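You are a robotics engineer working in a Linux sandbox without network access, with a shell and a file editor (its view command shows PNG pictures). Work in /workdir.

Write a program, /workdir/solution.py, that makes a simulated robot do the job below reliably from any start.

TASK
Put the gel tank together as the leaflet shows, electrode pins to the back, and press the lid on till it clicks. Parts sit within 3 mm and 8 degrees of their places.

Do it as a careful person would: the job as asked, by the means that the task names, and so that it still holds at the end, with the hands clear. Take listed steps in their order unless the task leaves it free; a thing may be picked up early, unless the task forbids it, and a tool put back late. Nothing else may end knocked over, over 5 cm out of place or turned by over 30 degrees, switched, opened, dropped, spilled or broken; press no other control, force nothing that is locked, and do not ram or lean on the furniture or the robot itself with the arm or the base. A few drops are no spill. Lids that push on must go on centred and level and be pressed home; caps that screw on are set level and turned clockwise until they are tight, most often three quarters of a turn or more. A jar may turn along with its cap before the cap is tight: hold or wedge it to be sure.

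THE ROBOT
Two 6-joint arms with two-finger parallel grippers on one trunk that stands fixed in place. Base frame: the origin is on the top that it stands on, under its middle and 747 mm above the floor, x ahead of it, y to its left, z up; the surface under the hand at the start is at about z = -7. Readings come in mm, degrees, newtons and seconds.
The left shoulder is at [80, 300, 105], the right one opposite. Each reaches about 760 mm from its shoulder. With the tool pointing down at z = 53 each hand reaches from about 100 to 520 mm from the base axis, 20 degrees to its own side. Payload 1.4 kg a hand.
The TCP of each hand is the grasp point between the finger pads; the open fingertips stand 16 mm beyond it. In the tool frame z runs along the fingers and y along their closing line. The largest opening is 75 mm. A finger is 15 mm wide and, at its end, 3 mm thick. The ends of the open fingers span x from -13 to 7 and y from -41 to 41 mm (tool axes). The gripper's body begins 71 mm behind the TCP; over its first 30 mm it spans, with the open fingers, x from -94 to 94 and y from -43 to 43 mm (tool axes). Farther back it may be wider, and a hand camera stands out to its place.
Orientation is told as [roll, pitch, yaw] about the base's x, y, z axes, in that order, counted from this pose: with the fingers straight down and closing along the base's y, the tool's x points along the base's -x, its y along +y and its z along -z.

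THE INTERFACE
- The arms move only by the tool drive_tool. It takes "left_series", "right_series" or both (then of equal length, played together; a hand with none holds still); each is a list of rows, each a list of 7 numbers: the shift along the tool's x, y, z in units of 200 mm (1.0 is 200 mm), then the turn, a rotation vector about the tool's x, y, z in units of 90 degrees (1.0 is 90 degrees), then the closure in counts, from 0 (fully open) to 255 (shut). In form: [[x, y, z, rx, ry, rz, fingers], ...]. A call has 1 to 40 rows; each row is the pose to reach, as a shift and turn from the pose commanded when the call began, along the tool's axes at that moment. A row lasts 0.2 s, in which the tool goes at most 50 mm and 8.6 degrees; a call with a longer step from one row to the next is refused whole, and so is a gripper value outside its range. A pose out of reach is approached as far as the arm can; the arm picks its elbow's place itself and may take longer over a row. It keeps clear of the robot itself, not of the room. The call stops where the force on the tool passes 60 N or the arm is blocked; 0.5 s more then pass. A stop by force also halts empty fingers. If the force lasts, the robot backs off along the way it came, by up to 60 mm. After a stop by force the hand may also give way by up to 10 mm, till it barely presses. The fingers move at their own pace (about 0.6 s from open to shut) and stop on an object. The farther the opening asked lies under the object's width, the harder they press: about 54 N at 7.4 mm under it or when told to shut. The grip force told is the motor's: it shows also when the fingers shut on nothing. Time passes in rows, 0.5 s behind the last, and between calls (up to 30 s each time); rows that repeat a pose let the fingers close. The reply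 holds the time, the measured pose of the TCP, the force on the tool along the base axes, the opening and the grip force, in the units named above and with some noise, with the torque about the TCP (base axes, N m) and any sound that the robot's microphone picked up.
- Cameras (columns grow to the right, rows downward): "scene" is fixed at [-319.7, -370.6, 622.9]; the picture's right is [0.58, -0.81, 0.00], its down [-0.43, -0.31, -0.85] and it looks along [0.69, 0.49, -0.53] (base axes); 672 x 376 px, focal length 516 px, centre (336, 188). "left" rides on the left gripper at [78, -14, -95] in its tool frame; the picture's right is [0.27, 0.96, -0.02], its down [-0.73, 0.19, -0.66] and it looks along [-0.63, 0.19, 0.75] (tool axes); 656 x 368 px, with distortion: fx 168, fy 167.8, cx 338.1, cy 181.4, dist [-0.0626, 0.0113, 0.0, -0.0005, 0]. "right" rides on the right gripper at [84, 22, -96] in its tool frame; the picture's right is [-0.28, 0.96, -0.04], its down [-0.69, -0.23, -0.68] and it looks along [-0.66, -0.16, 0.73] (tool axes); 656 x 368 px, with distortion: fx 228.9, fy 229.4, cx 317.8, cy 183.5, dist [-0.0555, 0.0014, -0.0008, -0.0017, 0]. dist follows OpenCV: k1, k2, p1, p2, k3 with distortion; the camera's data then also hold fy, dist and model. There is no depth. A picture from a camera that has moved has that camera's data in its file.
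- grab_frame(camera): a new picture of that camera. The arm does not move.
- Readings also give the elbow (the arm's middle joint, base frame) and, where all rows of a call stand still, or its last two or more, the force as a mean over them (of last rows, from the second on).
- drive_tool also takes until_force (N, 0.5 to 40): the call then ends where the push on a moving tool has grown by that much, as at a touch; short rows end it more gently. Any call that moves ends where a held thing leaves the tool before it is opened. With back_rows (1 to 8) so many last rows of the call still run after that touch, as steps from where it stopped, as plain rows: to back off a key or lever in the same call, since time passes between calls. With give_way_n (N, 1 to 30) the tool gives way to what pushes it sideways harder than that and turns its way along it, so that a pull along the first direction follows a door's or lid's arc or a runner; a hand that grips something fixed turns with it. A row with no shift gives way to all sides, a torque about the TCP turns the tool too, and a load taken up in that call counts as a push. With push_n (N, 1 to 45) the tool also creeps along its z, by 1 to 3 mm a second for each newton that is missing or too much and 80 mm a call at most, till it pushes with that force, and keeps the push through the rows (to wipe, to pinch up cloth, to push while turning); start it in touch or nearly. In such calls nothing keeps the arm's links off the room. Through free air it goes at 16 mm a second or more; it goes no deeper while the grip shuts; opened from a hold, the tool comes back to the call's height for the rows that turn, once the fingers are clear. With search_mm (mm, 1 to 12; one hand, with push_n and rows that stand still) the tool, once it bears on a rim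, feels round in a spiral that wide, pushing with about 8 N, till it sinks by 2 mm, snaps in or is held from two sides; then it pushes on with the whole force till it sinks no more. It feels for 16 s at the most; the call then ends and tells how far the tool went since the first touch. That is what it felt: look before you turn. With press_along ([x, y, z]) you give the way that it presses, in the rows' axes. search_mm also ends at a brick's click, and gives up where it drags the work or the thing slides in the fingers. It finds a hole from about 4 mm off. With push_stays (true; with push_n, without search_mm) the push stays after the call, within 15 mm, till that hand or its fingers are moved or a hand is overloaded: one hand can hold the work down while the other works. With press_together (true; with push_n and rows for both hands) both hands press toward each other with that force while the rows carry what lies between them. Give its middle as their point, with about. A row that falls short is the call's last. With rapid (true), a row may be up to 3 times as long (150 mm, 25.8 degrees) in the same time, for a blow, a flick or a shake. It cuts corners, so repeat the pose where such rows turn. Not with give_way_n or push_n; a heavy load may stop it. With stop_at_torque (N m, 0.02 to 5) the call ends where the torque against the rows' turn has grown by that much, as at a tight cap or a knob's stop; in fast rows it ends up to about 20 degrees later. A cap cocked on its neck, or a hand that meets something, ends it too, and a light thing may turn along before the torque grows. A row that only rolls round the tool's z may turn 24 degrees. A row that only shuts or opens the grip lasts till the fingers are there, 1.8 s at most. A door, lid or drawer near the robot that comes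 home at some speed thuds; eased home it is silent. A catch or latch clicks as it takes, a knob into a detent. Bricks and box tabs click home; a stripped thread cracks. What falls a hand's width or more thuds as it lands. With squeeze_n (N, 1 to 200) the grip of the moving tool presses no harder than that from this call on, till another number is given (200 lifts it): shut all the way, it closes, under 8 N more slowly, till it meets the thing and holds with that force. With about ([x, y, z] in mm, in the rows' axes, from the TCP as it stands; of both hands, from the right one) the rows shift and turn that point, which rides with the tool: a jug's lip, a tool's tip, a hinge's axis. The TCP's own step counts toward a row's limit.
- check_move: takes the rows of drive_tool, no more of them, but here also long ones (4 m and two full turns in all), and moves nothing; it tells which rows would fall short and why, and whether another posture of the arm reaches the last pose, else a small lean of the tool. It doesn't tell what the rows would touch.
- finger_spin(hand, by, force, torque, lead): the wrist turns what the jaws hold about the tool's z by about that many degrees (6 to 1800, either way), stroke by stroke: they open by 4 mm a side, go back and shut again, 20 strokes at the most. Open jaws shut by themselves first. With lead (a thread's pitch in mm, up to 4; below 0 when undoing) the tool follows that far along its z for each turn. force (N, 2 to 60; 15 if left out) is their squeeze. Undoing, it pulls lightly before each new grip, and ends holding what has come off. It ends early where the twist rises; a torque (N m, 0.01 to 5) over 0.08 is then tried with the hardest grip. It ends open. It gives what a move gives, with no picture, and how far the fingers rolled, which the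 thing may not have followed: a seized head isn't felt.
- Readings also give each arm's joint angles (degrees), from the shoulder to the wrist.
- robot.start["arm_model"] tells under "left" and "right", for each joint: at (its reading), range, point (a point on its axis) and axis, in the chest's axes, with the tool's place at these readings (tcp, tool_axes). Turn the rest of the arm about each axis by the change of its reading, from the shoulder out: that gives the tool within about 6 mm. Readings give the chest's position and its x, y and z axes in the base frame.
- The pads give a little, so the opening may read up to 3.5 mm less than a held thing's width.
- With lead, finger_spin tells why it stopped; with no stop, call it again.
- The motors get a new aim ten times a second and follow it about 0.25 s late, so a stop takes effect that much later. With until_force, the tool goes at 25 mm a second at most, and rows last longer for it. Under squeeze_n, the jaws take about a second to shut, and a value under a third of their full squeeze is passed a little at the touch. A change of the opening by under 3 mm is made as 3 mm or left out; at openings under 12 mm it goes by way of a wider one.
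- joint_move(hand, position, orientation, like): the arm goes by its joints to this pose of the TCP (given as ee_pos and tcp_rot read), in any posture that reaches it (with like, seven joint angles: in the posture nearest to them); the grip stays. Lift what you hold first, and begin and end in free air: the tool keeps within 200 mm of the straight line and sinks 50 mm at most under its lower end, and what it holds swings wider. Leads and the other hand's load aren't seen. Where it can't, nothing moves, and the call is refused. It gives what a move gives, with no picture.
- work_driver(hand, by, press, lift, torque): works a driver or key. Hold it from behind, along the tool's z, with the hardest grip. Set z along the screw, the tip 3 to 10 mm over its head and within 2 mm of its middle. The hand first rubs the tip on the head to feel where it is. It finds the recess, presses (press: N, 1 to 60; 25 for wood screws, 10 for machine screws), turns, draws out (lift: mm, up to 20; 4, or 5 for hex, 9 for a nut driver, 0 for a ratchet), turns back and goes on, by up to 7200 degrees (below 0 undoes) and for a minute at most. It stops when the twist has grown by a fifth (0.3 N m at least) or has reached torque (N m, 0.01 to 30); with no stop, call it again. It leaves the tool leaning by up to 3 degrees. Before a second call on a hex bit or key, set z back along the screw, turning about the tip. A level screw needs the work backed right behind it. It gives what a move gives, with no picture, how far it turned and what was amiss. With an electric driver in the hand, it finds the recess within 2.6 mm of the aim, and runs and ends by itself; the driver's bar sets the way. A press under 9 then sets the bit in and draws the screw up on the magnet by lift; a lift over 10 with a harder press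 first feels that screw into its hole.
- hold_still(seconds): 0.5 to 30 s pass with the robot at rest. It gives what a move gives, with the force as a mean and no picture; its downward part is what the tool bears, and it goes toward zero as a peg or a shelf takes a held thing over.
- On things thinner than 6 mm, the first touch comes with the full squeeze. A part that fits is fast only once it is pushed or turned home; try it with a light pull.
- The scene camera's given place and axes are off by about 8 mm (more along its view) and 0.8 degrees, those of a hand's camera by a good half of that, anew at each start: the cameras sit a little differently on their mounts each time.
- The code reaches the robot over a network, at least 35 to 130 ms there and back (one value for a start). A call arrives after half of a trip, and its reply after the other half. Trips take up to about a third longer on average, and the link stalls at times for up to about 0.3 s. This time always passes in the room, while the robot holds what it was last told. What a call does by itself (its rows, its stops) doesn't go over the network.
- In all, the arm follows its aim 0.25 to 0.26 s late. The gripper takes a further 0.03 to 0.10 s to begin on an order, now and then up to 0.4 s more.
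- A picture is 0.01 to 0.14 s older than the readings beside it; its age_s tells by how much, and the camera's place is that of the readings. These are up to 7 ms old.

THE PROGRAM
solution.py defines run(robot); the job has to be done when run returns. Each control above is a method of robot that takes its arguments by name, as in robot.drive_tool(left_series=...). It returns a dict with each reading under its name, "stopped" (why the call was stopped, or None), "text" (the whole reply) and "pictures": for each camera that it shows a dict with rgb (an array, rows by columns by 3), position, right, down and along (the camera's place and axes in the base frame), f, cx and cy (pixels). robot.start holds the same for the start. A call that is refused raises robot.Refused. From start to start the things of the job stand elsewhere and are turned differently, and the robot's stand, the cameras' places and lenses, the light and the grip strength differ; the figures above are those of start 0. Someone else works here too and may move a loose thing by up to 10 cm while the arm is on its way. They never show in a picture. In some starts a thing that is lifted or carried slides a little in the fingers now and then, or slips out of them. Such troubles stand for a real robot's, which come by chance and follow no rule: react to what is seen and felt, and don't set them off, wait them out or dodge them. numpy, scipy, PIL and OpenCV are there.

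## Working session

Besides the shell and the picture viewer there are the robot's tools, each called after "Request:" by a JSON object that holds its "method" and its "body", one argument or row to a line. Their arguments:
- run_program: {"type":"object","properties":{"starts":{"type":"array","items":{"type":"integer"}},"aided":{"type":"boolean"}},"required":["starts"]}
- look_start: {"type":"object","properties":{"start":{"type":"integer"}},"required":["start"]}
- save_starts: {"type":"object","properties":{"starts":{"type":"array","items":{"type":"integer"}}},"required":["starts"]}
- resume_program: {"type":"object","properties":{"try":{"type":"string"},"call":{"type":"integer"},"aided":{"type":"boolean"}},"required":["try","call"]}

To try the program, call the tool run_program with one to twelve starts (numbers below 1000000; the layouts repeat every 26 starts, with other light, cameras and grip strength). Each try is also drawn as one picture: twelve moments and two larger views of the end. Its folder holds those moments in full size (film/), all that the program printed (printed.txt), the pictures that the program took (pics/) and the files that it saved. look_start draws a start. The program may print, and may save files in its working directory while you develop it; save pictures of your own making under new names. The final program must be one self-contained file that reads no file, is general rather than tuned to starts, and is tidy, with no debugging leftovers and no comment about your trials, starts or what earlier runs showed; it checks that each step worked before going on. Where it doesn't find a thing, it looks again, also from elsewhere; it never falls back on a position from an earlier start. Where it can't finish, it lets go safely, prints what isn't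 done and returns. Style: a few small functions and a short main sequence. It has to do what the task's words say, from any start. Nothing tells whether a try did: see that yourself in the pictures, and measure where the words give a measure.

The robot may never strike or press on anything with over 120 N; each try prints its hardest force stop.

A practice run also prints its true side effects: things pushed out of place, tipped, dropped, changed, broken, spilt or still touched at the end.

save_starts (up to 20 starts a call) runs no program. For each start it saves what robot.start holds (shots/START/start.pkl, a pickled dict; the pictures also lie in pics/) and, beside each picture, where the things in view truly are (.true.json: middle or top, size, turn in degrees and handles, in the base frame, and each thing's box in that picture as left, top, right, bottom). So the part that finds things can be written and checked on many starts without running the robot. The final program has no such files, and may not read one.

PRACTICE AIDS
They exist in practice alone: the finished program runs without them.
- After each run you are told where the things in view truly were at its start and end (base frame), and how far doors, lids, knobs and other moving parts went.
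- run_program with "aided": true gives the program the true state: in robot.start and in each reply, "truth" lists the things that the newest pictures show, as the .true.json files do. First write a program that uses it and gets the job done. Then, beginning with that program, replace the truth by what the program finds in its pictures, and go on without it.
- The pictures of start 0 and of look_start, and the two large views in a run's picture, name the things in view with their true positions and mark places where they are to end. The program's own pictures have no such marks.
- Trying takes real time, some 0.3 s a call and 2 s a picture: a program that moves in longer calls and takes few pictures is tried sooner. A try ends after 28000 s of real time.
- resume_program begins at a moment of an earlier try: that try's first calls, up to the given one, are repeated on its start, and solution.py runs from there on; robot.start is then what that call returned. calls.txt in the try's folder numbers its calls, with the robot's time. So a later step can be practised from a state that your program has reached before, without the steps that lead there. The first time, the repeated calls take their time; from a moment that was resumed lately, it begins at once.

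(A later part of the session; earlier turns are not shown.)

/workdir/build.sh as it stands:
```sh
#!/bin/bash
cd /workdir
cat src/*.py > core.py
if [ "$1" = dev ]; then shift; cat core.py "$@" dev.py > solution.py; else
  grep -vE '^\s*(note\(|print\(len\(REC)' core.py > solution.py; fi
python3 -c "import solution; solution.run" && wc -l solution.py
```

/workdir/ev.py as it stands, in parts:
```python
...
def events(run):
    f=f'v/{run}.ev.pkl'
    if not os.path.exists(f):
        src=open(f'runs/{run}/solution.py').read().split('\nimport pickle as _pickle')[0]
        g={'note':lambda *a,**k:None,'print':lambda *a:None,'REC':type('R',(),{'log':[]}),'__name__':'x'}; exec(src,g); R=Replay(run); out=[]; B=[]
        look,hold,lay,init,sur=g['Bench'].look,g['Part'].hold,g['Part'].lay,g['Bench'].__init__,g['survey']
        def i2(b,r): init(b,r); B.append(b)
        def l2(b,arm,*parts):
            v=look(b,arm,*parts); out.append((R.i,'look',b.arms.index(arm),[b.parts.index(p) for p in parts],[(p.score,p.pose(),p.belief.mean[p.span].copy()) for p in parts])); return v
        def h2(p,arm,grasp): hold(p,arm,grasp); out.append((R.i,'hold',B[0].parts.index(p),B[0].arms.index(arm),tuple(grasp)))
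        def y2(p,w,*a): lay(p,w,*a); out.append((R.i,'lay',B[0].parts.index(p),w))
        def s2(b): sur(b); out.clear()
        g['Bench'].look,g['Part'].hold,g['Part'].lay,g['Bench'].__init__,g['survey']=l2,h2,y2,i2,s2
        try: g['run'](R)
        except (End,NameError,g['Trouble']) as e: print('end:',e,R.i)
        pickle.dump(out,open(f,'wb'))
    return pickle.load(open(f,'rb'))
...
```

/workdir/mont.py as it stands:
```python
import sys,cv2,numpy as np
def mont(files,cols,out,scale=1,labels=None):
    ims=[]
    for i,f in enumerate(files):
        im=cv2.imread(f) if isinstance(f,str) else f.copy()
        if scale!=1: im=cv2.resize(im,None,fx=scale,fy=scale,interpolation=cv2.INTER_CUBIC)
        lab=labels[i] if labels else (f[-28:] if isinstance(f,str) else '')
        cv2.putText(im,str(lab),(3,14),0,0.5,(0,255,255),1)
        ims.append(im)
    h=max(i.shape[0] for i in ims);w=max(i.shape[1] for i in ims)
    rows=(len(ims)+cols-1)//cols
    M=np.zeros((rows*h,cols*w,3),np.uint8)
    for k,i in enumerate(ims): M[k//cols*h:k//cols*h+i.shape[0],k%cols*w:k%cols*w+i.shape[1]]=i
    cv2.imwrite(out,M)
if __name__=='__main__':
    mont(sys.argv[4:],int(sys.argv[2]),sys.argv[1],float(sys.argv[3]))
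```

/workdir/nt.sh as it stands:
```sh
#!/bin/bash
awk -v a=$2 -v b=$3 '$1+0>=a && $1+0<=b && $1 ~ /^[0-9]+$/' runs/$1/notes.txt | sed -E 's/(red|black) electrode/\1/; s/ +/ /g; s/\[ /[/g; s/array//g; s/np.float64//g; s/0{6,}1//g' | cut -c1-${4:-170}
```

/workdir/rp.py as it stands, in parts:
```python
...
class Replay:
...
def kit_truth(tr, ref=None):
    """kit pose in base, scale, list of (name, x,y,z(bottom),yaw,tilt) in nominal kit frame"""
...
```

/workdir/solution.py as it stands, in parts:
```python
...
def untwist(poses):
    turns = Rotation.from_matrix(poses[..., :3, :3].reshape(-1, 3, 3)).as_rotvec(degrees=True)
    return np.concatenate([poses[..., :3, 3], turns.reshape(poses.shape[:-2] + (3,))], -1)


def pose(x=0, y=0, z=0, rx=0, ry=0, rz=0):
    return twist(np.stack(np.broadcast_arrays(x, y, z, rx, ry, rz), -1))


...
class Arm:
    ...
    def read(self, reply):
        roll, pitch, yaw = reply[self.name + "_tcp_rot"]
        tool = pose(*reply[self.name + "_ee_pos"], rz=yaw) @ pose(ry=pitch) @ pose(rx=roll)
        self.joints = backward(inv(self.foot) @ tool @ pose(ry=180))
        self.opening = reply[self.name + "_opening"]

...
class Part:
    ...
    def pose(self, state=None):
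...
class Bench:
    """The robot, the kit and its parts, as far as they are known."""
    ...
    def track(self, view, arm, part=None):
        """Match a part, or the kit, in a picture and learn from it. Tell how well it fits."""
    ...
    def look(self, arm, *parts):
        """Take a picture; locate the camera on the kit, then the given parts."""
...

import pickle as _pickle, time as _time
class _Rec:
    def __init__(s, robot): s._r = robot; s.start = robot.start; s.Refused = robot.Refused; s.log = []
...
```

```bash
cd /workdir && cat t27.py | head -40; sed -n 1,22p rp.py; grep -n "def kit_truth" -A16 rp.py; ./nt.sh 032_start8 1183 1300 190 | grep -v sighting
```

```text
"""replay a run with the clean solution.py and compare its commands with the logged ones"""
import sys
from rp import *
import solution
class Cmp(Replay):
    worst=0
    def __getattr__(s,name):
        call=Replay.__getattr__(s,name)
        def c(**kw):
            r=call(**kw); old=s.log[s.i-1][1]
            if name=='drive_tool':
                (k,a),=kw.items(); b=old.get(k)
                d=np.inf if b is None or len(a)!=len(b) else abs((np.array(a)-b)*[200,200,200,90,90,90,1]).max()
                if d>max(2*s.worst,1e-3): print(s.i,'diff',d)
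                s.worst=max(s.worst,d)
            return r
        return c
R=Cmp(sys.argv[1])
try: solution.run(R)
except End as e: print(e)
print(sys.argv[1],R.i,len(R.log),R.worst)
import pickle, glob, cv2, numpy as np
import core
from core import *
from mont import mont
class End(Exception): pass
class Replay:
    class Refused(Exception): pass
    def __init__(s, run):
        s.dir = 'runs/' + run; s.start, s.log = pickle.load(open(s.dir + '/log.pkl', 'rb'))[:2]; s.i = 0
    def pic(s, i):
        name, kw, r = s.log[i]; c = kw['camera']
        files = sorted((f for f in glob.glob(s.dir + '/pics/*.png') if '/000_' not in f), key=lambda f: int(f.split('/')[-1].split('_')[0]))
        f = files[sum(n == 'grab_frame' for n, _, _ in s.log[:i])]; assert c in f
        return dict(r['pictures'][c], rgb=cv2.imread(f)[..., ::-1])
    def __getattr__(s, name):
        def call(**kw):
            if s.i >= len(s.log): raise End('end of log')
            n, k, r = s.log[s.i]
            if n != name: raise End(f'diverged at {s.i}: {n} vs {name}')
            if name == 'grab_frame': r = dict(r, pictures={k['camera']: s.pic(s.i)})
            s.i += 1; return r
        return call
42:def kit_truth(tr, ref=None):
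43-    """kit pose in base, scale, list of (name, x,y,z(bottom),yaw,tilt) in nominal kit frame"""
44-    tr = tr['things'] if isinstance(tr, dict) else tr
45-    ref = ref or tr
46-    sc = [t for t in ref if 'board' in t['name']][0]['size'][0] / 680
47-    t = [t for t in ref if t['name'] == 'gel tank'][0]
48-    z0 = (t['foot_top_z'][0] + t['foot_top_z'][1] - 68 * sc + t['centre'][2] - 34 * sc) / 3
49-    K = pose(*t['centre'][:2], z0, rz=t['yaw']); out = []
50-    for p in tr:
51-        k = [k for k in H if k in p['name']]
52-        if not k: continue
53-        c = moved(inv(K), np.array([p['centre']]))[0] / sc
54-        out.append((p['name'], c[0], c[1], c[2] - H[k[0]] / 2, (p['yaw'] - t['yaw'] + 180) % 360 - 180, p['tilt']))
55-    return K, sc, out
56-def start_truth(run):
57-    import json, os
58-    T = {}
1183 refound lid sc 0.65 at [271.0 46.3 -0.6 -1.3 1.4 -89.6] op 74.5 F [-0.2 0.4 1.0]
1183 plan [('right', 14, 30, ([0.0, 0.0]))] lid sc 0.65 at [271.0 46.3 -0.6 -1.3 1.4 -89.6] op 74.5 F [-0.2 0.4 1.0]
1185 sight lid sc 0.69 at [270.7 46.2 -0.5 -1.6 2.2 -89.5] op 74.5 F [4.2 -2.4 2.6]
1189 sight lid sc 0.65 at [270.6 46.3 -0.6 -1.7 2.2 -89.6] op 32.3 F [1.8 -0.2 1.3]
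1191 pregrip [0.5 0.3 0.9 0.1 0.2 0.1]
1192 sight lid sc 0.61 at [270.8 45.7 -0.3 -1.6 1.4 -89.4] op 32.3 F [0.7 -0.3 0.1]
1194 sight lid sc 0.61 at [271.2 45.6 -0.8 -0.8 0.3 -89.4] op 14.8 F [1.1 0.4 0.4] hand [0.3 -0.1 0.5 -0.6 0.2 0.2]
1197 sight lid sc 0.53 at [271.6 33.4 86.9 -3.0 -2.0 -89.3] op 14.8 F [1.2 -1.4 -6.8] hand [0.2 -0.2 0.5 -0.7 0.1 0.2]
1199 sight lid sc 0.54 at [6.6 -4.6 91.3 -1.3 -1.8 -0.9] op 14.8 F [-1.8 -1.0 -4.1] hand [0.2 -0.2 0.6 -0.8 0.1 0.3]
1201 sight lid sc 0.56 at [5.6 -3.8 86.0 -1.4 -1.5 -0.4] op 14.8 F [0.1 0.7 -3.1] hand [0.1 -0.2 0.5 -0.9 0.1 0.4]
1203 sight lid sc 0.54 at [5.3 -2.9 80.3 -1.4 -1.5 -0.3] op 14.8 F [-1.1 -0.6 -3.2] hand [0.1 -0.2 0.5 -1.0 0.1 0.5]
1205 sight lid sc 0.55 at [4.9 -2.1 84.9 -0.8 -1.0 -0.0] op 14.8 F [-1.7 -0.5 -4.3] hand [0.1 -0.2 0.4 -1.0 0.1 0.5]
1207 sight lid sc 0.54 at [-1.0 -0.8 87.0 -0.1 -0.2 -0.1] op 14.8 F [1.6 1.2 -4.2] hand [0.1 -0.2 0.4 -1.1 0.0 0.6]
1209 sight lid sc 0.54 at [1.2 -0.4 89.5 -0.1 -0.1 0.0] op 14.8 F [-0.2 -0.1 -3.6] hand [0.1 -0.3 0.3 -1.1 0.0 0.6]
1210 down 19 creep lid sc 0.54 at [-0.1 0.3 20.6 -0.0 0.1 0.1] op 14.8 F [-1.4 -0.2 -3.7] hand [0.1 -0.3 0.3 -1.1 0.0 0.6]
1211 down 11 creep lid sc 0.54 at [0.1 -0.5 12.6 -0.1 -0.0 0.1] op 14.8 F [-0.2 -0.3 -2.9] hand [0.1 -0.3 0.3 -1.1 0.0 0.6]
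1212 down 3 creep lid sc 0.54 at [-0.6 0.1 5.5 0.1 0.2 0.1] op 14.8 F [5.1 2.5 -1.0] hand [0.1 -0.3 0.3 -1.1 0.0 0.6]
1213 down -3 creep lid sc 0.54 at [-1.1 -1.2 1.8 -0.2 0.4 -0.0] op 14.8 F [2.0 0.8 -1.5] hand [0.1 -0.3 0.3 -1.1 0.0 0.6]
1219 sight lid sc 0.58 at [-5.4 1.7 61.7 0.2 -0.7 -0.1] op 74.9 F [0.1 -0.2 -0.5]
1225 inspect 0.70 [5.1 -0.8 0.9 0.5 0.6 -0.5]
1225 placed lid sc 0.58 at [-0.3 0.9 0.2 0.7 -0.1 -0.6] op 74.9 F [-2.3 -2.0 -1.4]
1227 sight lid sc 0.7 at [-0.5 1.2 62.3 0.7 -0.2 -0.4] op 74.9 F [1.9 1.4 1.5]
1231 sight lid sc 0.71 at [-0.5 1.1 62.3 0.7 -0.2 -0.4] op 69.9 F [-0.5 -0.8 -0.5]
1233 pregrip [1.0 0.0 0.6 -0.0 0.2 0.2]
1234 sight lid sc 0.67 at [-0.4 0.9 62.4 0.3 -0.1 -0.3] op 69.9 F [-1.3 -2.2 -0.9]
1236 press 6 None [0.2 1.1 2.8 -0.2 -0.4 0.2] lid sc 0.67 at [-0.4 0.9 -0.1 0.3 -0.1 -0.3] op 63.8 F [1.4 1.1 3.4]
1237 press 12 None [-0.0 0.7 3.6 -0.1 -0.5 0.1] lid sc 0.67 at [-0.4 0.9 -0.1 0.3 -0.1 -0.3] op 63.8 F [1.0 2.9 7.4]
1238 press 18 None [0.3 0.3 3.9 -0.5 -1.6 0.3] lid sc 0.67 at [-0.4 0.9 -0.1 0.3 -0.1 -0.3] op 63.8 F [0.1 2.5 8.7]
1239 press 24 None [0.7 0.1 4.7 -0.4 -2.0 0.2] lid sc 0.67 at [-0.4 0.9 -0.1 0.3 -0.1 -0.3] op 63.8 F [-1.0 2.3 12.2]
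1240 press 30 snap [2.2 0.1 4.9 -0.5 -2.4 -0.2] lid sc 0.67 at [-0.4 0.9 -0.1 0.3 -0.1 -0.3] op 63.8 F [-3.5 1.9 13.1]
1243 sight lid sc 0.67 at [-0.4 0.5 62.2 0.2 -0.1 -0.2] op 63.8 F [-2.1 -2.0 -1.5]
```

```bash
cd /workdir && cat > t36.py <<'E'
import sys
from rp import *
import solution as S0
run=sys.argv[1]; a=int(sys.argv[2])
src=open(f'runs/{run}/solution.py').read().split('\nimport pickle as _pickle')[0]
import types
g=types.ModuleType('old'); sys.modules['old']=g
g.__dict__.update({'note':lambda *a,**k:None,'print':lambda *a:None,'REC':type('R',(),{'log':[]})}); exec(src,g.__dict__)
R=Replay(run); look=g.Bench.look; track=g.Bench.track; K=[0]
np.set_printoptions(precision=1,floatmode='fixed',suppress=True)
out=[]
def t2(b,v,arm,part=None):
    s=track(b,v,arm,part)
    if part is None: K[0]=s
    return s
def l2(b,arm,*parts):
    if R.i>=a and parts:
        rb=b.robot; b.robot=None
        for x in b.arms: x.robot=None
        snap=copy.deepcopy(b); b.robot=rb
        for x in b.arms: x.robot=rb
    v=look(b,arm,*parts)
    if R.i>a and parts:
        p=parts[0]; tr=R.log[R.i-1][2]['truth']
        try: t=[x for x in kit_truth(tr)[2] if 'lid' in x[0]][0][1:]
        except Exception as e: t=[np.nan]*5
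        print(R.i,'k%.2f p%.2f'%(K[0] or 0,p.score or 0),untwist(p.pose()),'T',np.array(t),'play',b.belief.mean[arm.play][:3],flush=True)
        out.append((R.i,snap,v.picture,t))
    return v
g.Bench.look,g.Bench.track=l2,t2
try: g.run(R)
except End as e: print(e)
pickle.dump([(i,pickle.dumps(s).replace(b'\x8c\x03old',b'\x8c\x03old'),p,t) for i,s,p,t in out],open(f'v/lid_{run}.pkl','wb'))
E
(timeout 1500 python3 t36.py 032_start8 912 > v/t36.txt 2>&1 &) ; sleep 570; cat v/t36.txt | head -5
```

```text
(no output)
```

```bash
cd /workdir && for i in $(seq 56); do pgrep -f t36.py >/dev/null || break; sleep 10; done; awk 'NR<=24 || NR>=88' v/t36.txt | sed -E 's/ +/ /g' | cut -c1-150; wc -l v/t36.txt
```

```text
915 k0.78 p0.75 [268.5 -46.3 0.5 -2.6 2.4 -89.4] T [270.4 -43.9 0.0 -89.0 0.0] play [-0.0 0.9 0.3]
919 k0.79 p0.74 [268.3 -46.2 0.3 -2.6 2.6 -89.4] T [270.4 -43.9 0.0 -89.0 0.0] play [-0.1 0.8 0.2]
922 k0.77 p0.70 [268.3 -46.1 0.1 -2.4 2.6 -89.4] T [270.4 -43.9 0.0 -89.0 0.0] play [0.0 0.8 0.1]
924 k0.77 p0.67 [269.3 -46.3 0.1 -0.8 0.4 -89.3] T [270.4 -43.9 0.0 -89.0 0.0] play [0.1 1.0 0.0]
927 k0.74 p0.58 [269.1 -51.8 95.0 -2.0 -0.5 -89.2] T [271.0 -49.1 95.4 -89.0 1.0] play [0.2 1.1 0.5]
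929 k0.68 p0.68 [ 1.8 -3.0 91.5 -0.4 -1.1 -1.0] T [ 0.3 -2.1 89.1 -1.0 0.0] play [ 0.4 0.3 -0.3]
931 k0.68 p0.62 [ 1.2 -3.0 88.7 -0.6 -1.4 -0.4] T [-0.8 -2.2 86.0 0.0 1.0] play [ 0.2 0.6 -0.4]
933 k0.71 p0.65 [ 1.4 -1.7 83.1 -0.9 -1.0 0.1] T [-0.9 -1.2 79.7 1.0 1.0] play [-0.1 0.8 -0.3]
935 k0.68 p0.63 [ 0.8 -0.4 85.5 0.0 -0.6 -0.1] T [-1.2 0.9 81.8 1.0 1.0] play [0.4 0.3 0.0]
937 k0.70 p0.66 [ 1.7 -0.8 89.4 -0.2 -0.1 0.0] T [-1.0 -0.1 86.0 1.0 2.0] play [-0.1 1.0 -0.2]
939 k0.70 p0.65 [-1.1 0.8 90.7 0.2 0.0 0.1] T [-3.4 1.7 87.0 1.0 2.0] play [-0.1 0.3 -0.2]
946 k0.68 p0.60 [ 0.9 -1.6 73.1 -0.1 -0.1 -0.0] T [-1.0 -0.1 69.2 1.0 2.0] play [ 0.0 1.2 -0.1]
948 k0.69 p0.62 [ 0.5 -1.2 72.8 0.0 -0.1 -0.1] T [-2.1 -0.3 69.2 1.0 2.0] play [-0.2 1.3 -0.0]
950 k0.66 p0.61 [ 0.2 0.4 72.4 0.1 -0.2 -0.1] T [-1.3 2.0 68.1 1.0 2.0] play [0.1 0.8 0.1]
955 k0.67 p0.61 [ 0.1 0.8 73.5 -0.1 -0.0 -0.1] T [-2.3 1.8 69.2 1.0 2.0] play [-0.1 1.4 -0.1]
957 k0.67 p0.60 [-0.3 0.6 73.2 0.1 -0.2 -0.2] T [-2.3 1.8 69.2 1.0 2.0] play [0.0 0.9 0.2]
959 k0.65 p0.60 [ 1.2 1.2 73.5 -0.1 -0.3 -0.2] T [-1.4 3.0 69.2 1.0 2.0] play [-0.1 1.1 0.1]
961 k0.65 p0.62 [ 0.6 0.9 73.4 -0.3 -0.3 -0.1] T [-1.4 3.0 69.2 1.0 2.0] play [-0.2 1.3 0.1]
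966 k0.66 p0.58 [-0.4 -0.4 72.5 0.4 0.2 0.1] T [-2.2 0.8 68.1 1.0 2.0] play [-0.2 1.2 0.2]
968 k0.67 p0.62 [-0.7 -0.9 73.8 0.3 0.1 0.1] T [-2.1 -0.3 70.2 1.0 2.0] play [0.0 0.8 0.0]
970 k0.68 p0.62 [-0.4 -1.3 74.2 0.0 0.1 0.1] T [-3.1 -0.4 70.2 1.0 2.0] play [-0.1 1.1 0.0]
972 k0.69 p0.61 [-0.2 -2.8 73.5 0.1 0.1 -0.0] T [-1.8 -2.3 69.2 1.0 2.0] play [-0.0 1.1 0.0]
977 k0.70 p0.63 [ 1.3 -1.3 71.9 -0.1 -0.2 0.1] T [-1.0 -0.1 68.1 1.0 2.0] play [-0.2 1.0 -0.1]
979 k0.66 p0.64 [ 1.7 0.6 73.2 0.2 -0.1 -0.1] T [-0.1 1.0 69.2 1.0 2.0] play [0.1 0.6 0.1]
1199 k0.61 p0.53 [ 6.6 -4.6 91.3 -1.3 -1.8 -0.9] T [ 6.8 -3.4 91.2 -1.0 2.0] play [-0.4 0.3 0.1]
1201 k0.66 p0.55 [ 5.6 -3.8 85.9 -1.3 -1.5 -0.3] T [ 5.6 -2.5 86.0 0.0 1.0] play [-0.3 0.7 -0.1]
1203 k0.67 p0.52 [ 5.3 -2.9 80.2 -1.3 -1.5 -0.3] T [ 4.4 -1.6 80.7 0.0 1.0] play [-0.5 1.0 -0.2]
1205 k0.64 p0.55 [ 4.8 -2.0 84.9 -0.7 -1.0 0.0] T [ 4.3 -0.5 84.9 0.0 1.0] play [-0.5 1.0 -0.0]
1207 k0.65 p0.55 [-1.1 -0.8 86.9 -0.0 -0.2 -0.1] T [-1.0 -0.1 87.0 0.0 1.0] play [-0.1 0.5 -0.3]
1209 k0.65 p0.54 [ 1.1 -0.4 89.4 0.0 -0.0 0.1] T [ 1.0 0.1 89.1 0.0 1.0] play [-0.2 0.7 -0.2]
1219 k0.70 p0.58 [-5.4 1.8 61.7 0.2 -0.7 -0.0] T [-1.2 0.9 62.9 0.0 0.0] play [-0.4 0.0 -0.8]
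1227 k0.64 p0.70 [-0.5 1.2 62.3 0.8 -0.2 -0.4] T [-1.2 0.9 62.9 0.0 0.0] play [-0.9 -0.4 0.8]
1231 k0.66 p0.71 [-0.5 1.1 62.3 0.7 -0.2 -0.4] T [-1.2 0.9 62.9 0.0 0.0] play [-0.8 -0.0 0.7]
1234 k0.59 p0.67 [-0.4 0.9 62.4 0.3 -0.1 -0.3] T [-1.2 0.9 62.9 0.0 0.0] play [-0.4 -0.3 0.3]
1243 k0.65 p0.67 [-0.4 0.5 62.2 0.2 -0.1 -0.2] T [-0.0 0.0 61.9 0.0 0.0] play [-0.4 0.8 -0.3]
98 v/t36.txt
```

```bash
cd /workdir && ./build.sh && awk 'length>100' solution.py; grep -nE "note|REC|truth|pickle|open\(" solution.py; cp solution.py keep/solution032.py
```

```text
1485 solution.py
1209:    def is_open(spot):
1219:                   if not (is_open(spot) and is_clear(spot, grip))]
1223:            costs[spot, grip if is_open(spot) else slice(None)] = np.inf
```

Request:
{"method": "run_program", "body": {
  "starts": [130,131,132,133,134,135,136,137,138,139,140,141]
}}

```text
start 130: the program ran to its end; ended at 783 s after 479 calls; force stops 0; side effects: none; picture: runs/033_start130/film.png
truly, at the start (base frame, mm): black electrode middle [440.0, -9.0, 38.0], turned 87.0 degrees; red electrode middle [300.0, 321.0, 38.0], turned 83.0 degrees; gel casting tray middle [559.0, 408.0, 11.0], turned 102.0 degrees; casting gate middle [288.0, -1.0, 21.0], turned 83.0 degrees; casting gate middle [284.0, -35.0, 21.0], turned 83.0 degrees; yellow gel comb middle [360.0, 374.0, 22.0], turned 83.0 degrees; green gel comb middle [367.0, 437.0, 22.0], turned -97.0 degrees; orange gel comb middle [363.0, 406.0, 22.0], turned 83.0 degrees; gel tank lid middle [342.0, -177.0, 17.0], turned 30.0 degrees; gel tank middle [363.0, 143.0, 34.0], turned -97.0 degrees; gel tank kit board middle [363.0, 143.0, 9.0], turned -97.0 degrees; gel tank leaflet middle [635.0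, 91.0, 126.0], turned -97.0 degrees; teal lab t-shirt middle [491.0, 624.0, 37.0], its own corners (two of the hem, then the upper outer ends) [[488.0, 530.0, -4.0], [473.0, 636.0, -5.0], [609.0, 529.0, 5.0], [423.0, 562.0, -6.0]], the middle of its top edge [535.0, 730.0, -3.0], 12% lying open
truly, at the end (base frame, mm): black electrode middle [373.0, 232.0, 45.0], turned -97.0 degrees; red electrode middle [353.0, 55.0, 45.0], turned -97.0 degrees; gel casting tray middle [363.0, 143.0, 38.0], turned -96.0 degrees; casting gate middle [357.0, 93.0, 46.0], turned 84.0 degrees; casting gate middle [368.0, 193.0, 46.0], turned 84.0 degrees; yellow gel comb middle [366.0, 168.0, 47.0], turned 83.0 degrees; green gel comb middle [362.0, 143.0, 47.0], turned -96.0 degrees; orange gel comb middle [360.0, 118.0, 47.0], turned 84.0 degrees; gel tank lid middle [363.0, 143.0, 77.0], turned -97.0 degrees; gel tank middle [363.0, 143.0, 34.0], turned -97.0 degrees; gel tank kit board middle [363.0, 143.0, 9.0], turned -97.0 degrees; teal lab t-shirt middle [491.0, 624.0, 37.0], its own corners (two of the hem, then the upper outer ends) [[488.0, 530.0, -4.0], [473.0, 636.0, -5.0], [609.0, 529.0, 5.0], [423.0, 562.0, -6.0]], the middle of its top edge [535.0, 730.0, -3.0], 12% lying open
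The tank is together and the lid has clicked.

start 131: the program ran to its end; ended at 752 s after 435 calls; force stops 0; side effects: none; picture: runs/033_start131/film.png
truly, at the start (base frame, mm): black electrode middle [271.0, 164.0, 39.0], turned -89.0 degrees; red electrode middle [439.0, -193.0, 39.0], turned -97.0 degrees; gel casting tray middle [442.0, 290.0, 15.0], turned 105.0 degrees; casting gate middle [303.0, -160.0, 23.0], turned 91.0 degrees; casting gate middle [304.0, -195.0, 23.0], turned -88.0 degrees; yellow gel comb middle [323.0, 226.0, 24.0], turned -89.0 degrees; green gel comb middle [322.0, 290.0, 24.0], turned 91.0 degrees; orange gel comb middle [322.0, 258.0, 24.0], turned 91.0 degrees; gel tank lid middle [381.0, -332.0, 18.0], turned 135.0 degrees; teal lab t-shirt middle [418.0, 489.0, 38.0], its own corners (two of the hem, then the upper outer ends) [[429.0, 395.0, -2.0], [399.0, 499.0, -4.0], [549.0, 411.0, 6.0], [360.0, 419.0, -4.0]], the middle of its top edge [447.0, 600.0, -1.0], 12% lying open; gel tank middle [358.0, -5.0, 36.0], turned -89.0 degrees; gel tank kit board middle [358.0, -5.0, 11.0], turned -89.0 degrees; gel tank leaflet middle [635.0, -49.0, 127.0], turned -88.0 degrees
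truly, at the end (base frame, mm): black electrode middle [356.0, 85.0, 47.0], turned -89.0 degrees; red electrode middle [360.0, -95.0, 47.0], turned -88.0 degrees; gel casting tray middle [358.0, -5.0, 40.0], turned 91.0 degrees; casting gate middle [359.0, -56.0, 48.0], turned 92.0 degrees; casting gate middle [356.0, 46.0, 48.0], turned -89.0 degrees; yellow gel comb middle [357.0, 20.0, 49.0], turned -88.0 degrees; green gel comb middle [357.0, -5.0, 49.0], turned 91.0 degrees; orange gel comb middle [358.0, -31.0, 49.0], turned 92.0 degrees; gel tank lid middle [358.0, -5.0, 79.0], turned -88.0 degrees; teal lab t-shirt middle [418.0, 489.0, 38.0], its own corners (two of the hem, then the upper outer ends) [[429.0, 395.0, -2.0], [399.0, 499.0, -4.0], [549.0, 411.0, 6.0], [360.0, 419.0, -4.0]], the middle of its top edge [447.0, 600.0, -1.0], 12% lying open; gel tank middle [358.0, -5.0, 36.0], turned -89.0 degrees
The tank is together and the lid has clicked.

start 132: the program ran to its end; ended at 823 s after 481 calls; force stops 0; side effects: none; picture: runs/033_start132/film.png
truly, at the start (base frame, mm): black electrode middle [416.0, -298.0, 43.0], turned 89.0 degrees; red electrode middle [260.0, 45.0, 43.0], turned 89.0 degrees; gel casting tray middle [505.0, 154.0, 18.0], turned -126.0 degrees; casting gate middle [276.0, -277.0, 27.0], turned 89.0 degrees; casting gate middle [275.0, -312.0, 27.0], turned 89.0 degrees; yellow gel comb middle [315.0, 104.0, 27.0], turned -91.0 degrees; green gel comb middle [316.0, 168.0, 27.0], turned 89.0 degrees; orange gel comb middle [316.0, 136.0, 27.0], turned -91.0 degrees; gel tank lid middle [374.0, -498.0, 19.0], turned -132.0 degrees; teal lab t-shirt middle [423.0, 363.0, 42.0],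 its own corners (two of the hem, then the upper outer ends) [[429.0, 269.0, 2.0], [404.0, 374.0, 0.0], [550.0, 279.0, 10.0], [362.0, 296.0, -1.0]], the middle of its top edge [458.0, 473.0, 3.0], 12% lying open; gel tank middle [338.0, -127.0, 39.0], turned -91.0 degrees; gel tank kit board middle [338.0, -127.0, 15.0], turned -91.0 degrees; gel tank leaflet middle [608.0, -134.0, 131.0], turned -91.0 degrees
truly, at the end (base frame, mm): black electrode middle [340.0, -37.0, 51.0], turned -91.0 degrees; red electrode middle [336.0, -216.0, 51.0], turned -92.0 degrees; gel casting tray middle [338.0, -126.0, 44.0], turned 89.0 degrees; casting gate middle [340.0, -75.0, 52.0], turned 89.0 degrees; casting gate middle [337.0, -176.0, 52.0], turned 89.0 degrees; yellow gel comb middle [339.0, -101.0, 53.0], turned -92.0 degrees; green gel comb middle [338.0, -126.0, 53.0], turned 89.0 degrees; orange gel comb middle [338.0, -151.0, 53.0], turned 89.0 degrees; gel tank lid middle [338.0, -127.0, 82.0], turned -91.0 degrees; teal lab t-shirt middle [423.0, 363.0, 42.0], its own corners (two of the hem, then the upper outer ends) [[429.0, 270.0, 2.0], [404.0, 374.0, 0.0], [550.0, 279.0, 11.0], [362.0, 296.0, -1.0]], the middle of its top edge [458.0, 472.0, 3.0], 12% lying open; gel tank middle [338.0, -127.0, 39.0], turned -91.0 degrees; gel tank kit board middle [338.0, -127.0, 15.0], turned -91.0 degrees
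The tank is together and the lid has clicked.

start 133: the program ran to its end; ended at 740 s after 431 calls; force stops 0; side effects: none; picture: runs/033_start133/film.png
truly, at the start (base frame, mm): black electrode middle [258.0, 0.0, 39.0], turned 84.0 degrees; red electrode middle [417.0, -325.0, 39.0], turned 88.0 degrees; gel casting tray middle [437.0, 129.0, 14.0], turned 154.0 degrees; casting gate middle [274.0, -302.0, 22.0], turned 88.0 degrees; casting gate middle [272.0, -338.0, 22.0], turned 88.0 degrees; yellow gel comb middle [316.0, 88.0, 23.0], turned 88.0 degrees; green gel comb middle [318.0, 154.0, 23.0], turned -92.0 degrees; orange gel comb middle [317.0, 121.0, 23.0], turned -92.0 degrees; gel tank lid middle [340.0, -506.0, 15.0], turned -10.0 degrees; teal lab t-shirt middle [427.0, 341.0, 36.0], its own corners (two of the hem, then the upper outer ends) [[432.0, 247.0, -3.0], [408.0, 352.0, -5.0], [553.0, 256.0, 5.0], [365.0, 274.0, -6.0]], the middle of its top edge [462.0, 450.0, -3.0], 12% lying open; gel tank middle [338.0, -148.0, 35.0], turned -92.0 degrees; gel tank kit board middle [338.0, -148.0, 10.0], turned -92.0 degrees; gel tank leaflet middle [614.0, -194.0, 126.0], turned -92.0 degrees
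truly, at the end (base frame, mm): black electrode middle [342.0, -57.0, 47.0], turned -91.0 degrees; red electrode middle [335.0, -240.0, 47.0], turned -92.0 degrees; gel casting tray middle [338.0, -148.0, 40.0], turned 88.0 degrees; casting gate middle [340.0, -97.0, 48.0], turned 88.0 degrees; casting gate middle [337.0, -200.0, 48.0], turned 88.0 degrees; yellow gel comb middle [339.0, -123.0, 49.0], turned 88.0 degrees; green gel comb middle [338.0, -148.0, 49.0], turned 88.0 degrees; orange gel comb middle [337.0, -174.0, 49.0], turned -92.0 degrees; gel tank lid middle [338.0, -148.0, 79.0], turned -92.0 degrees; teal lab t-shirt middle [427.0, 341.0, 37.0], its own corners (two of the hem, then the upper outer ends) [[432.0, 247.0, -3.0], [408.0, 352.0, -5.0], [553.0, 257.0, 5.0], [365.0, 274.0, -6.0]], the middle of its top edge [462.0, 450.0, -3.0], 12% lying open; gel tank middle [338.0, -148.0, 35.0], turned -92.0 degrees; gel tank kit board middle [338.0, -148.0, 10.0], turned -92.0 degrees
The tank is together and the lid has clicked.

start 134: the program ran to its end; ended at 829 s after 486 calls; force stops 0; side effects: none; picture: runs/033_start134/film.png
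truly, at the start (base frame, mm): black electrode middle [454.0, -266.0, 38.0], turned 103.0 degrees; red electrode middle [266.0, 97.0, 38.0], turned -80.0 degrees; gel casting tray middle [418.0, 155.0, 14.0], turned 38.0 degrees; casting gate middle [312.0, -244.0, 22.0], turned 96.0 degrees; casting gate middle [315.0, -279.0, 22.0], turned 96.0 degrees; yellow gel comb middle [298.0, 172.0, 22.0], turned -84.0 degrees; green gel comb middle [301.0, 140.0, 22.0], turned -84.0 degrees; orange gel comb middle [295.0, 204.0, 22.0], turned 96.0 degrees; gel tank lid middle [370.0, -372.0, 17.0], turned -179.0 degrees; teal lab t-shirt middle [375.0, 411.0, 37.0], its own corners (two of the hem, then the upper outer ends) [[393.0, 319.0, -3.0], [355.0, 420.0, -5.0], [512.0, 344.0, 5.0], [323.0, 337.0, -6.0]], the middle of its top edge [396.0, 524.0, -2.0], 12% lying open; gel tank middle [354.0, -86.0, 34.0], turned -84.0 degrees; gel tank kit board middle [354.0, -86.0, 10.0], turned -84.0 degrees; gel tank leaflet middle [622.0, -58.0, 126.0], turned -84.0 degrees
truly, at the end (base frame, mm): black electrode middle [345.0, 4.0, 46.0], turned -84.0 degrees; red electrode middle [363.0, -175.0, 46.0], turned -84.0 degrees; gel casting tray middle [355.0, -85.0, 39.0], turned -84.0 degrees; casting gate middle [349.0, -35.0, 47.0], turned 96.0 degrees; casting gate middle [360.0, -136.0, 47.0], turned 96.0 degrees; yellow gel comb middle [352.0, -60.0, 48.0], turned -84.0 degrees; green gel comb middle [355.0, -86.0, 48.0], turned -84.0 degrees; orange gel comb middle [358.0, -111.0, 48.0], turned -84.0 degrees; gel tank lid middle [354.0, -86.0, 78.0], turned -84.0 degrees; teal lab t-shirt middle [375.0, 411.0, 37.0], its own corners (two of the hem, then the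 upper outer ends) [[393.0, 319.0, -3.0], [355.0, 420.0, -5.0], [512.0, 344.0, 5.0], [323.0, 337.0, -6.0]], the middle of its top edge [396.0, 524.0, -2.0], 12% lying open; gel tank middle [354.0, -86.0, 34.0], turned -84.0 degrees; gel tank kit board middle [354.0, -86.0, 10.0], turned -84.0 degrees
The tank is together and the lid has clicked.

start 135: the program ran to its end; ended at 790 s after 465 calls; force stops 0; side effects: none; picture: runs/033_start135/film.png
truly, at the start (base frame, mm): black electrode middle [249.0, 37.0, 45.0], turned 90.0 degrees; red electrode middle [418.0, -289.0, 45.0], turned 86.0 degrees; gel casting tray middle [486.0, 143.0, 20.0], turned -131.0 degrees; casting gate middle [273.0, -293.0, 29.0], turned 90.0 degrees; casting gate middle [273.0, -328.0, 29.0], turned 90.0 degrees; yellow gel comb middle [303.0, 98.0, 29.0], turned 90.0 degrees; green gel comb middle [303.0, 130.0, 29.0], turned 90.0 degrees; orange gel comb middle [303.0, 163.0, 29.0], turned 90.0 degrees; gel tank lid middle [318.0, -447.0, 24.0], turned 29.0 degrees; teal lab t-shirt middle [406.0, 355.0, 42.0], its own corners (two of the hem, then the upper outer ends) [[414.0, 261.0, 3.0], [387.0, 365.0, 1.0], [535.0, 274.0, 12.0], [346.0, 286.0, 1.0]], the middle of its top edge [438.0, 465.0, 4.0], 12% lying open; gel tank middle [333.0, -137.0, 41.0], turned -90.0 degrees; gel tank kit board middle [333.0, -137.0, 16.0], turned -90.0 degrees; gel tank leaflet middle [603.0, -152.0, 132.0], turned -91.0 degrees
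truly, at the end (base frame, mm): black electrode middle [333.0, -46.0, 53.0], turned -91.0 degrees; red electrode middle [333.0, -228.0, 53.0], turned -91.0 degrees; gel casting tray middle [332.0, -137.0, 46.0], turned 90.0 degrees; casting gate middle [332.0, -85.0, 54.0], turned 90.0 degrees; casting gate middle [332.0, -189.0, 54.0], turned 90.0 degrees; yellow gel comb middle [332.0, -112.0, 55.0], turned 89.0 degrees; green gel comb middle [332.0, -137.0, 55.0], turned 89.0 degrees; orange gel comb middle [332.0, -163.0, 55.0], turned 90.0 degrees; gel tank lid middle [333.0, -137.0, 86.0], turned -90.0 degrees; teal lab t-shirt middle [406.0, 355.0, 43.0], its own corners (two of the hem, then the upper outer ends) [[414.0, 261.0, 3.0], [387.0, 365.0, 1.0], [535.0, 274.0, 12.0], [346.0, 286.0, 1.0]], the middle of its top edge [438.0, 465.0, 4.0], 12% lying open; gel tank middle [333.0, -137.0, 41.0], turned -90.0 degrees; gel tank kit board middle [333.0, -137.0, 16.0], turned -90.0 degrees
The tank is together and the lid has clicked.

start 136: the program ran to its end; ended at 763 s after 448 calls; force stops 0; side effects: none; picture: runs/033_start136/film.png
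truly, at the start (base frame, mm): black electrode middle [277.0, 153.0, 40.0], turned -95.0 degrees; red electrode middle [423.0, -215.0, 40.0], turned -92.0 degrees; gel casting tray middle [444.0, 199.0, 15.0], turned 70.0 degrees; casting gate middle [282.0, -191.0, 23.0], turned 88.0 degrees; casting gate middle [281.0, -226.0, 23.0], turned 88.0 degrees; yellow gel comb middle [328.0, 192.0, 24.0], turned 88.0 degrees; green gel comb middle [331.0, 256.0, 24.0], turned 88.0 degrees; orange gel comb middle [330.0, 224.0, 24.0], turned 88.0 degrees; gel tank lid middle [365.0, -409.0, 16.0], turned -130.0 degrees; teal lab t-shirt middle [441.0, 448.0, 39.0], its own corners (two of the hem, then the upper outer ends) [[445.0, 354.0, -2.0], [423.0, 459.0, -4.0], [566.0, 362.0, 7.0], [378.0, 382.0, -4.0]], the middle of its top edge [478.0, 557.0, -1.0], 12% lying open; gel tank middle [348.0, -40.0, 36.0], turned -92.0 degrees; gel tank kit board middle [348.0, -40.0, 12.0], turned -92.0 degrees; gel tank leaflet middle [619.0, -53.0, 128.0], turned -94.0 degrees
truly, at the end (base frame, mm): black electrode middle [351.0, 49.0, 48.0], turned -92.0 degrees; red electrode middle [344.0, -130.0, 48.0], turned -92.0 degrees; gel casting tray middle [348.0, -41.0, 41.0], turned -92.0 degrees; casting gate middle [347.0, -91.0, 49.0], turned 87.0 degrees; casting gate middle [350.0, 10.0, 49.0], turned 87.0 degrees; yellow gel comb middle [349.0, -16.0, 49.0], turned 87.0 degrees; green gel comb middle [348.0, -41.0, 49.0], turned 87.0 degrees; orange gel comb middle [347.0, -66.0, 49.0], turned 88.0 degrees; gel tank lid middle [348.0, -40.0, 79.0], turned -92.0 degrees; teal lab t-shirt middle [441.0, 448.0, 39.0], its own corners (two of the hem, then the upper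 outer ends) [[445.0, 354.0, -2.0], [423.0, 459.0, -4.0], [566.0, 362.0, 7.0], [378.0, 382.0, -4.0]], the middle of its top edge [478.0, 557.0, -1.0], 12% lying open; gel tank middle [348.0, -40.0, 36.0], turned -92.0 degrees; gel tank kit board middle [348.0, -40.0, 12.0], turned -92.0 degrees
The tank is together and the lid has clicked.

start 137: the program ran to its end; ended at 769 s after 445 calls; force stops 0; side effects: none; picture: runs/033_start137/film.png
truly, at the start (base frame, mm): black electrode middle [416.0, -263.0, 38.0], turned 83.0 degrees; gel casting tray middle [490.0, 194.0, 14.0], turned 158.0 degrees; casting gate middle [276.0, -228.0, 22.0], turned 83.0 degrees; casting gate middle [272.0, -263.0, 22.0], turned 83.0 degrees; yellow gel comb middle [352.0, 154.0, 22.0], turned 83.0 degrees; green gel comb middle [356.0, 186.0, 22.0], turned 83.0 degrees; orange gel comb middle [360.0, 219.0, 22.0], turned -97.0 degrees; gel tank lid middle [398.0, -408.0, 17.0], turned -127.0 degrees; teal lab t-shirt middle [484.0, 398.0, 36.0], its own corners (two of the hem, then the upper outer ends) [[481.0, 304.0, -4.0], [467.0, 411.0, -5.0], [603.0, 303.0, 5.0], [417.0, 337.0, -6.0]], the middle of its top edge [529.0, 504.0, -3.0], 12% lying open; gel tank middle [353.0, -81.0, 34.0], turned -97.0 degrees; gel tank kit board middle [353.0, -81.0, 10.0], turned -97.0 degrees; gel tank leaflet middle [621.0, -114.0, 126.0], turned -97.0 degrees
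truly, at the end (base frame, mm): black electrode middle [365.0, 9.0, 46.0], turned -97.0 degrees; red electrode middle [342.0, -171.0, 46.0], turned -98.0 degrees; gel casting tray middle [353.0, -81.0, 39.0], turned 83.0 degrees; casting gate middle [347.0, -132.0, 47.0], turned 83.0 degrees; casting gate middle [359.0, -30.0, 47.0], turned 83.0 degrees; yellow gel comb middle [356.0, -55.0, 48.0], turned 84.0 degrees; green gel comb middle [353.0, -80.0, 48.0], turned 83.0 degrees; orange gel comb middle [350.0, -106.0, 48.0], turned -97.0 degrees; gel tank lid middle [353.0, -81.0, 79.0], turned -97.0 degrees; teal lab t-shirt middle [484.0, 398.0, 36.0], its own corners (two of the hem, then the upper outer ends) [[481.0, 304.0, -4.0], [467.0, 411.0, -5.0], [603.0, 303.0, 5.0], [417.0, 337.0, -6.0]], the middle of its top edge [529.0, 504.0, -3.0], 12% lying open; gel tank middle [353.0, -81.0, 34.0], turned -97.0 degrees; gel tank kit board middle [353.0, -81.0, 10.0], turned -97.0 degrees
The tank is together and the lid has clicked.

start 138: the program ran to its end; ended at 852 s after 470 calls; force stops 0; side effects: none; picture: runs/033_start138/film.png
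truly, at the start (base frame, mm): black electrode middle [416.0, -259.0, 43.0], turned 83.0 degrees; gel casting tray middle [538.0, 234.0, 20.0], turned -150.0 degrees; casting gate middle [279.0, -190.0, 23.0], turned 84.0 degrees; casting gate middle [279.0, -244.0, 27.0], turned 83.0 degrees; yellow gel comb middle [358.0, 192.0, 28.0], turned -97.0 degrees; green gel comb middle [354.0, 160.0, 28.0], turned -97.0 degrees; orange gel comb middle [361.0, 223.0, 28.0], turned 83.0 degrees; gel tank lid middle [327.0, -344.0, 23.0], turned 174.0 degrees; teal lab t-shirt middle [485.0, 413.0, 43.0], its own corners (two of the hem, then the upper outer ends) [[482.0, 319.0, 3.0], [467.0, 426.0, 1.0], [604.0, 318.0, 11.0], [418.0, 352.0, 1.0]], the middle of its top edge [529.0, 519.0, 4.0], 12% lying open; gel tank middle [357.0, -67.0, 40.0], turned -97.0 degrees; gel tank kit board middle [357.0, -67.0, 16.0], turned -97.0 degrees; gel tank leaflet middle [625.0, -102.0, 132.0], turned -98.0 degrees
truly, at the end (base frame, mm): black electrode middle [367.0, 20.0, 51.0], turned -97.0 degrees; red electrode middle [347.0, -154.0, 51.0], turned -97.0 degrees; gel casting tray middle [357.0, -67.0, 44.0], turned 84.0 degrees; casting gate middle [362.0, -17.0, 52.0], turned 84.0 degrees; casting gate middle [352.0, -116.0, 52.0], turned 84.0 degrees; yellow gel comb middle [360.0, -42.0, 53.0], turned -96.0 degrees; green gel comb middle [357.0, -67.0, 53.0], turned -96.0 degrees; orange gel comb middle [354.0, -92.0, 53.0], turned 84.0 degrees; gel tank lid middle [357.0, -67.0, 82.0], turned -97.0 degrees; teal lab t-shirt middle [485.0, 413.0, 43.0], its own corners (two of the hem, then the upper outer ends) [[482.0, 319.0, 3.0], [467.0, 426.0, 1.0], [604.0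, 318.0, 11.0], [418.0, 352.0, 1.0]], the middle of its top edge [529.0, 519.0, 4.0], 12% lying open; gel tank middle [357.0, -67.0, 40.0], turned -97.0 degrees; gel tank kit board middle [357.0, -67.0, 16.0], turned -97.0 degrees
Trying again: the right arm was stopped: stopped in row 3 (right hand): the held thing left the tool; the commanded pose is now the measured one.
The tank is together and the lid has clicked.

start 139: the program ran to its end; ended at 781 s after 461 calls; force stops 0; side effects: none; picture: runs/033_start139/film.png
truly, at the start (base frame, mm): black electrode middle [264.0, 84.0, 45.0], turned -91.0 degrees; red electrode middle [432.0, -260.0, 45.0], turned 89.0 degrees; gel casting tray middle [446.0, 214.0, 20.0], turned 37.0 degrees; casting gate middle [289.0, -242.0, 28.0], turned 90.0 degrees; casting gate middle [289.0, -278.0, 28.0], turned -90.0 degrees; yellow gel comb middle [318.0, 177.0, 29.0], turned -90.0 degrees; green gel comb middle [318.0, 210.0, 29.0], turned 90.0 degrees; orange gel comb middle [318.0, 145.0, 29.0], turned -90.0 degrees; gel tank lid middle [396.0, -411.0, 22.0], turned -176.0 degrees; teal lab t-shirt middle [419.0, 404.0, 43.0], its own corners (two of the hem, then the upper outer ends) [[428.0, 310.0, 3.0], [400.0, 415.0, 1.0], [548.0, 324.0, 11.0], [360.0, 335.0, 1.0]], the middle of its top edge [451.0, 514.0, 4.0], 12% lying open; gel tank middle [348.0, -88.0, 41.0], turned -90.0 degrees; gel tank kit board middle [348.0, -88.0, 16.0], turned -90.0 degrees; gel tank leaflet middle [618.0, -87.0, 132.0], turned -90.0 degrees
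truly, at the end (base frame, mm): black electrode middle [348.0, 3.0, 53.0], turned -90.0 degrees; red electrode middle [349.0, -179.0, 53.0], turned -90.0 degrees; gel casting tray middle [348.0, -88.0, 46.0], turned -90.0 degrees; casting gate middle [348.0, -37.0, 54.0], turned 91.0 degrees; casting gate middle [349.0, -139.0, 54.0], turned -90.0 degrees; yellow gel comb middle [348.0, -62.0, 54.0], turned -90.0 degrees; green gel comb middle [348.0, -88.0, 54.0], turned 91.0 degrees; orange gel comb middle [348.0, -114.0, 54.0], turned -89.0 degrees; gel tank lid middle [348.0, -88.0, 85.0], turned -90.0 degrees; teal lab t-shirt middle [419.0, 404.0, 43.0], its own corners (two of the hem, then the upper outer ends) [[428.0, 311.0, 3.0], [400.0, 415.0, 1.0], [548.0, 324.0, 12.0], [360.0, 335.0, 1.0]], the middle of its top edge [451.0, 514.0, 4.0], 12% lying open; gel tank middle [348.0, -88.0, 41.0], turned -90.0 degrees; gel tank kit board middle [348.0, -88.0, 16.0], turned -90.0 degrees
The tank is together and the lid has clicked.

start 140: the program ran to its end; ended at 793 s after 459 calls; force stops 0; side effects: none; picture: runs/033_start140/film.png
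truly, at the start (base frame, mm): black electrode middle [264.0, 115.0, 38.0], turned 88.0 degrees; red electrode middle [468.0, -182.0, 38.0], turned 97.0 degrees; gel casting tray middle [463.0, 280.0, 14.0], turned 143.0 degrees; casting gate middle [325.0, -181.0, 22.0], turned 97.0 degrees; casting gate middle [329.0, -216.0, 22.0], turned 97.0 degrees; yellow gel comb middle [300.0, 268.0, 22.0], turned 97.0 degrees; green gel comb middle [304.0, 236.0, 22.0], turned 97.0 degrees; orange gel comb middle [308.0, 204.0, 22.0], turned 97.0 degrees; gel tank lid middle [396.0, -339.0, 17.0], turned -5.0 degrees; teal lab t-shirt middle [378.0, 475.0, 37.0], its own corners (two of the hem, then the upper outer ends) [[397.0, 383.0, -3.0], [358.0, 483.0, -5.0], [515.0, 410.0, 5.0], [327.0, 399.0, -6.0]], the middle of its top edge [396.0, 588.0, -2.0], 12% lying open; gel tank middle [365.0, -22.0, 34.0], turned -83.0 degrees; gel tank kit board middle [365.0, -22.0, 10.0], turned -83.0 degrees; gel tank leaflet middle [633.0, 10.0, 126.0], turned -83.0 degrees
truly, at the end (base frame, mm): black electrode middle [354.0, 67.0, 46.0], turned -83.0 degrees; red electrode middle [376.0, -111.0, 46.0], turned -83.0 degrees; gel casting tray middle [365.0, -22.0, 39.0], turned 97.0 degrees; casting gate middle [358.0, 28.0, 47.0], turned 97.0 degrees; casting gate middle [371.0, -73.0, 47.0], turned 97.0 degrees; yellow gel comb middle [362.0, 3.0, 48.0], turned 97.0 degrees; green gel comb middle [364.0, -22.0, 48.0], turned 97.0 degrees; orange gel comb middle [368.0, -47.0, 48.0], turned 97.0 degrees; gel tank lid middle [365.0, -22.0, 78.0], turned -83.0 degrees; teal lab t-shirt middle [378.0, 475.0, 37.0], its own corners (two of the hem, then the upper outer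 ends) [[397.0, 383.0, -3.0], [358.0, 483.0, -5.0], [515.0, 410.0, 5.0], [327.0, 399.0, -6.0]], the middle of its top edge [396.0, 588.0, -2.0], 12% lying open; gel tank middle [365.0, -22.0, 34.0], turned -83.0 degrees; gel tank kit board middle [365.0, -22.0, 10.0], turned -83.0 degrees
The tank is together and the lid has clicked.

start 141: the program ran to its end; ended at 878 s after 464 calls; force stops 0; side effects: none; picture: runs/033_start141/film.png
truly, at the start (base frame, mm): black electrode middle [260.0, 132.0, 38.0], turned -90.0 degrees; red electrode middle [421.0, -190.0, 38.0], turned 91.0 degrees; gel casting tray middle [455.0, 283.0, 15.0], turned -156.0 degrees; casting gate middle [298.0, -156.0, 19.0], turned -90.0 degrees; casting gate middle [287.0, -208.0, 23.0], turned 91.0 degrees; yellow gel comb middle [310.0, 220.0, 23.0], turned -89.0 degrees; green gel comb middle [310.0, 250.0, 23.0], turned -89.0 degrees; orange gel comb middle [311.0, 189.0, 23.0], turned -89.0 degrees; gel tank lid middle [398.0, -381.0, 16.0], turned -27.0 degrees; teal lab t-shirt middle [408.0, 464.0, 39.0], its own corners (two of the hem, then the upper outer ends) [[417.0, 370.0, -1.0], [389.0, 474.0, -3.0], [538.0, 384.0, 8.0], [349.0, 394.0, -3.0]], the middle of its top edge [439.0, 574.0, 0.0], 12% lying open; gel tank middle [340.0, -29.0, 35.0], turned -89.0 degrees; gel tank kit board middle [340.0, -29.0, 11.0], turned -89.0 degrees; gel tank leaflet middle [605.0, -41.0, 128.0], turned -88.0 degrees
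truly, at the end (base frame, mm): black electrode middle [340.0, 56.0, 46.0], turned -90.0 degrees; red electrode middle [341.0, -114.0, 46.0], turned -89.0 degrees; gel casting tray middle [340.0, -29.0, 39.0], turned 91.0 degrees; casting gate middle [340.0, 20.0, 47.0], turned -89.0 degrees; casting gate middle [341.0, -77.0, 47.0], turned 91.0 degrees; yellow gel comb middle [340.0, -4.0, 47.0], turned -89.0 degrees; green gel comb middle [340.0, -29.0, 47.0], turned -89.0 degrees; orange gel comb middle [341.0, -53.0, 47.0], turned -89.0 degrees; gel tank lid middle [341.0, -29.0, 76.0], turned -89.0 degrees; teal lab t-shirt middle [408.0, 464.0, 39.0], its own corners (two of the hem, then the upper outer ends) [[417.0, 370.0, -1.0], [389.0, 474.0, -3.0], [538.0, 384.0, 8.0], [349.0, 394.0, -3.0]], the middle of its top edge [439.0, 574.0, 0.0], 12% lying open; gel tank middle [341.0, -29.0, 35.0], turned -89.0 degrees; gel tank kit board middle [340.0, -29.0, 11.0], turned -89.0 degrees
Trying again: the lid is not where it was.
The tank is together and the lid has clicked.
```

```bash
cd /workdir; python3 -c "
from PIL import Image
im=Image.open('runs/033_start138/film.png'); print(im.size)"; grep -n "left the tool" runs/033_start138/calls.txt | cut -c1-250
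```

```text
(1280, 1000)
```

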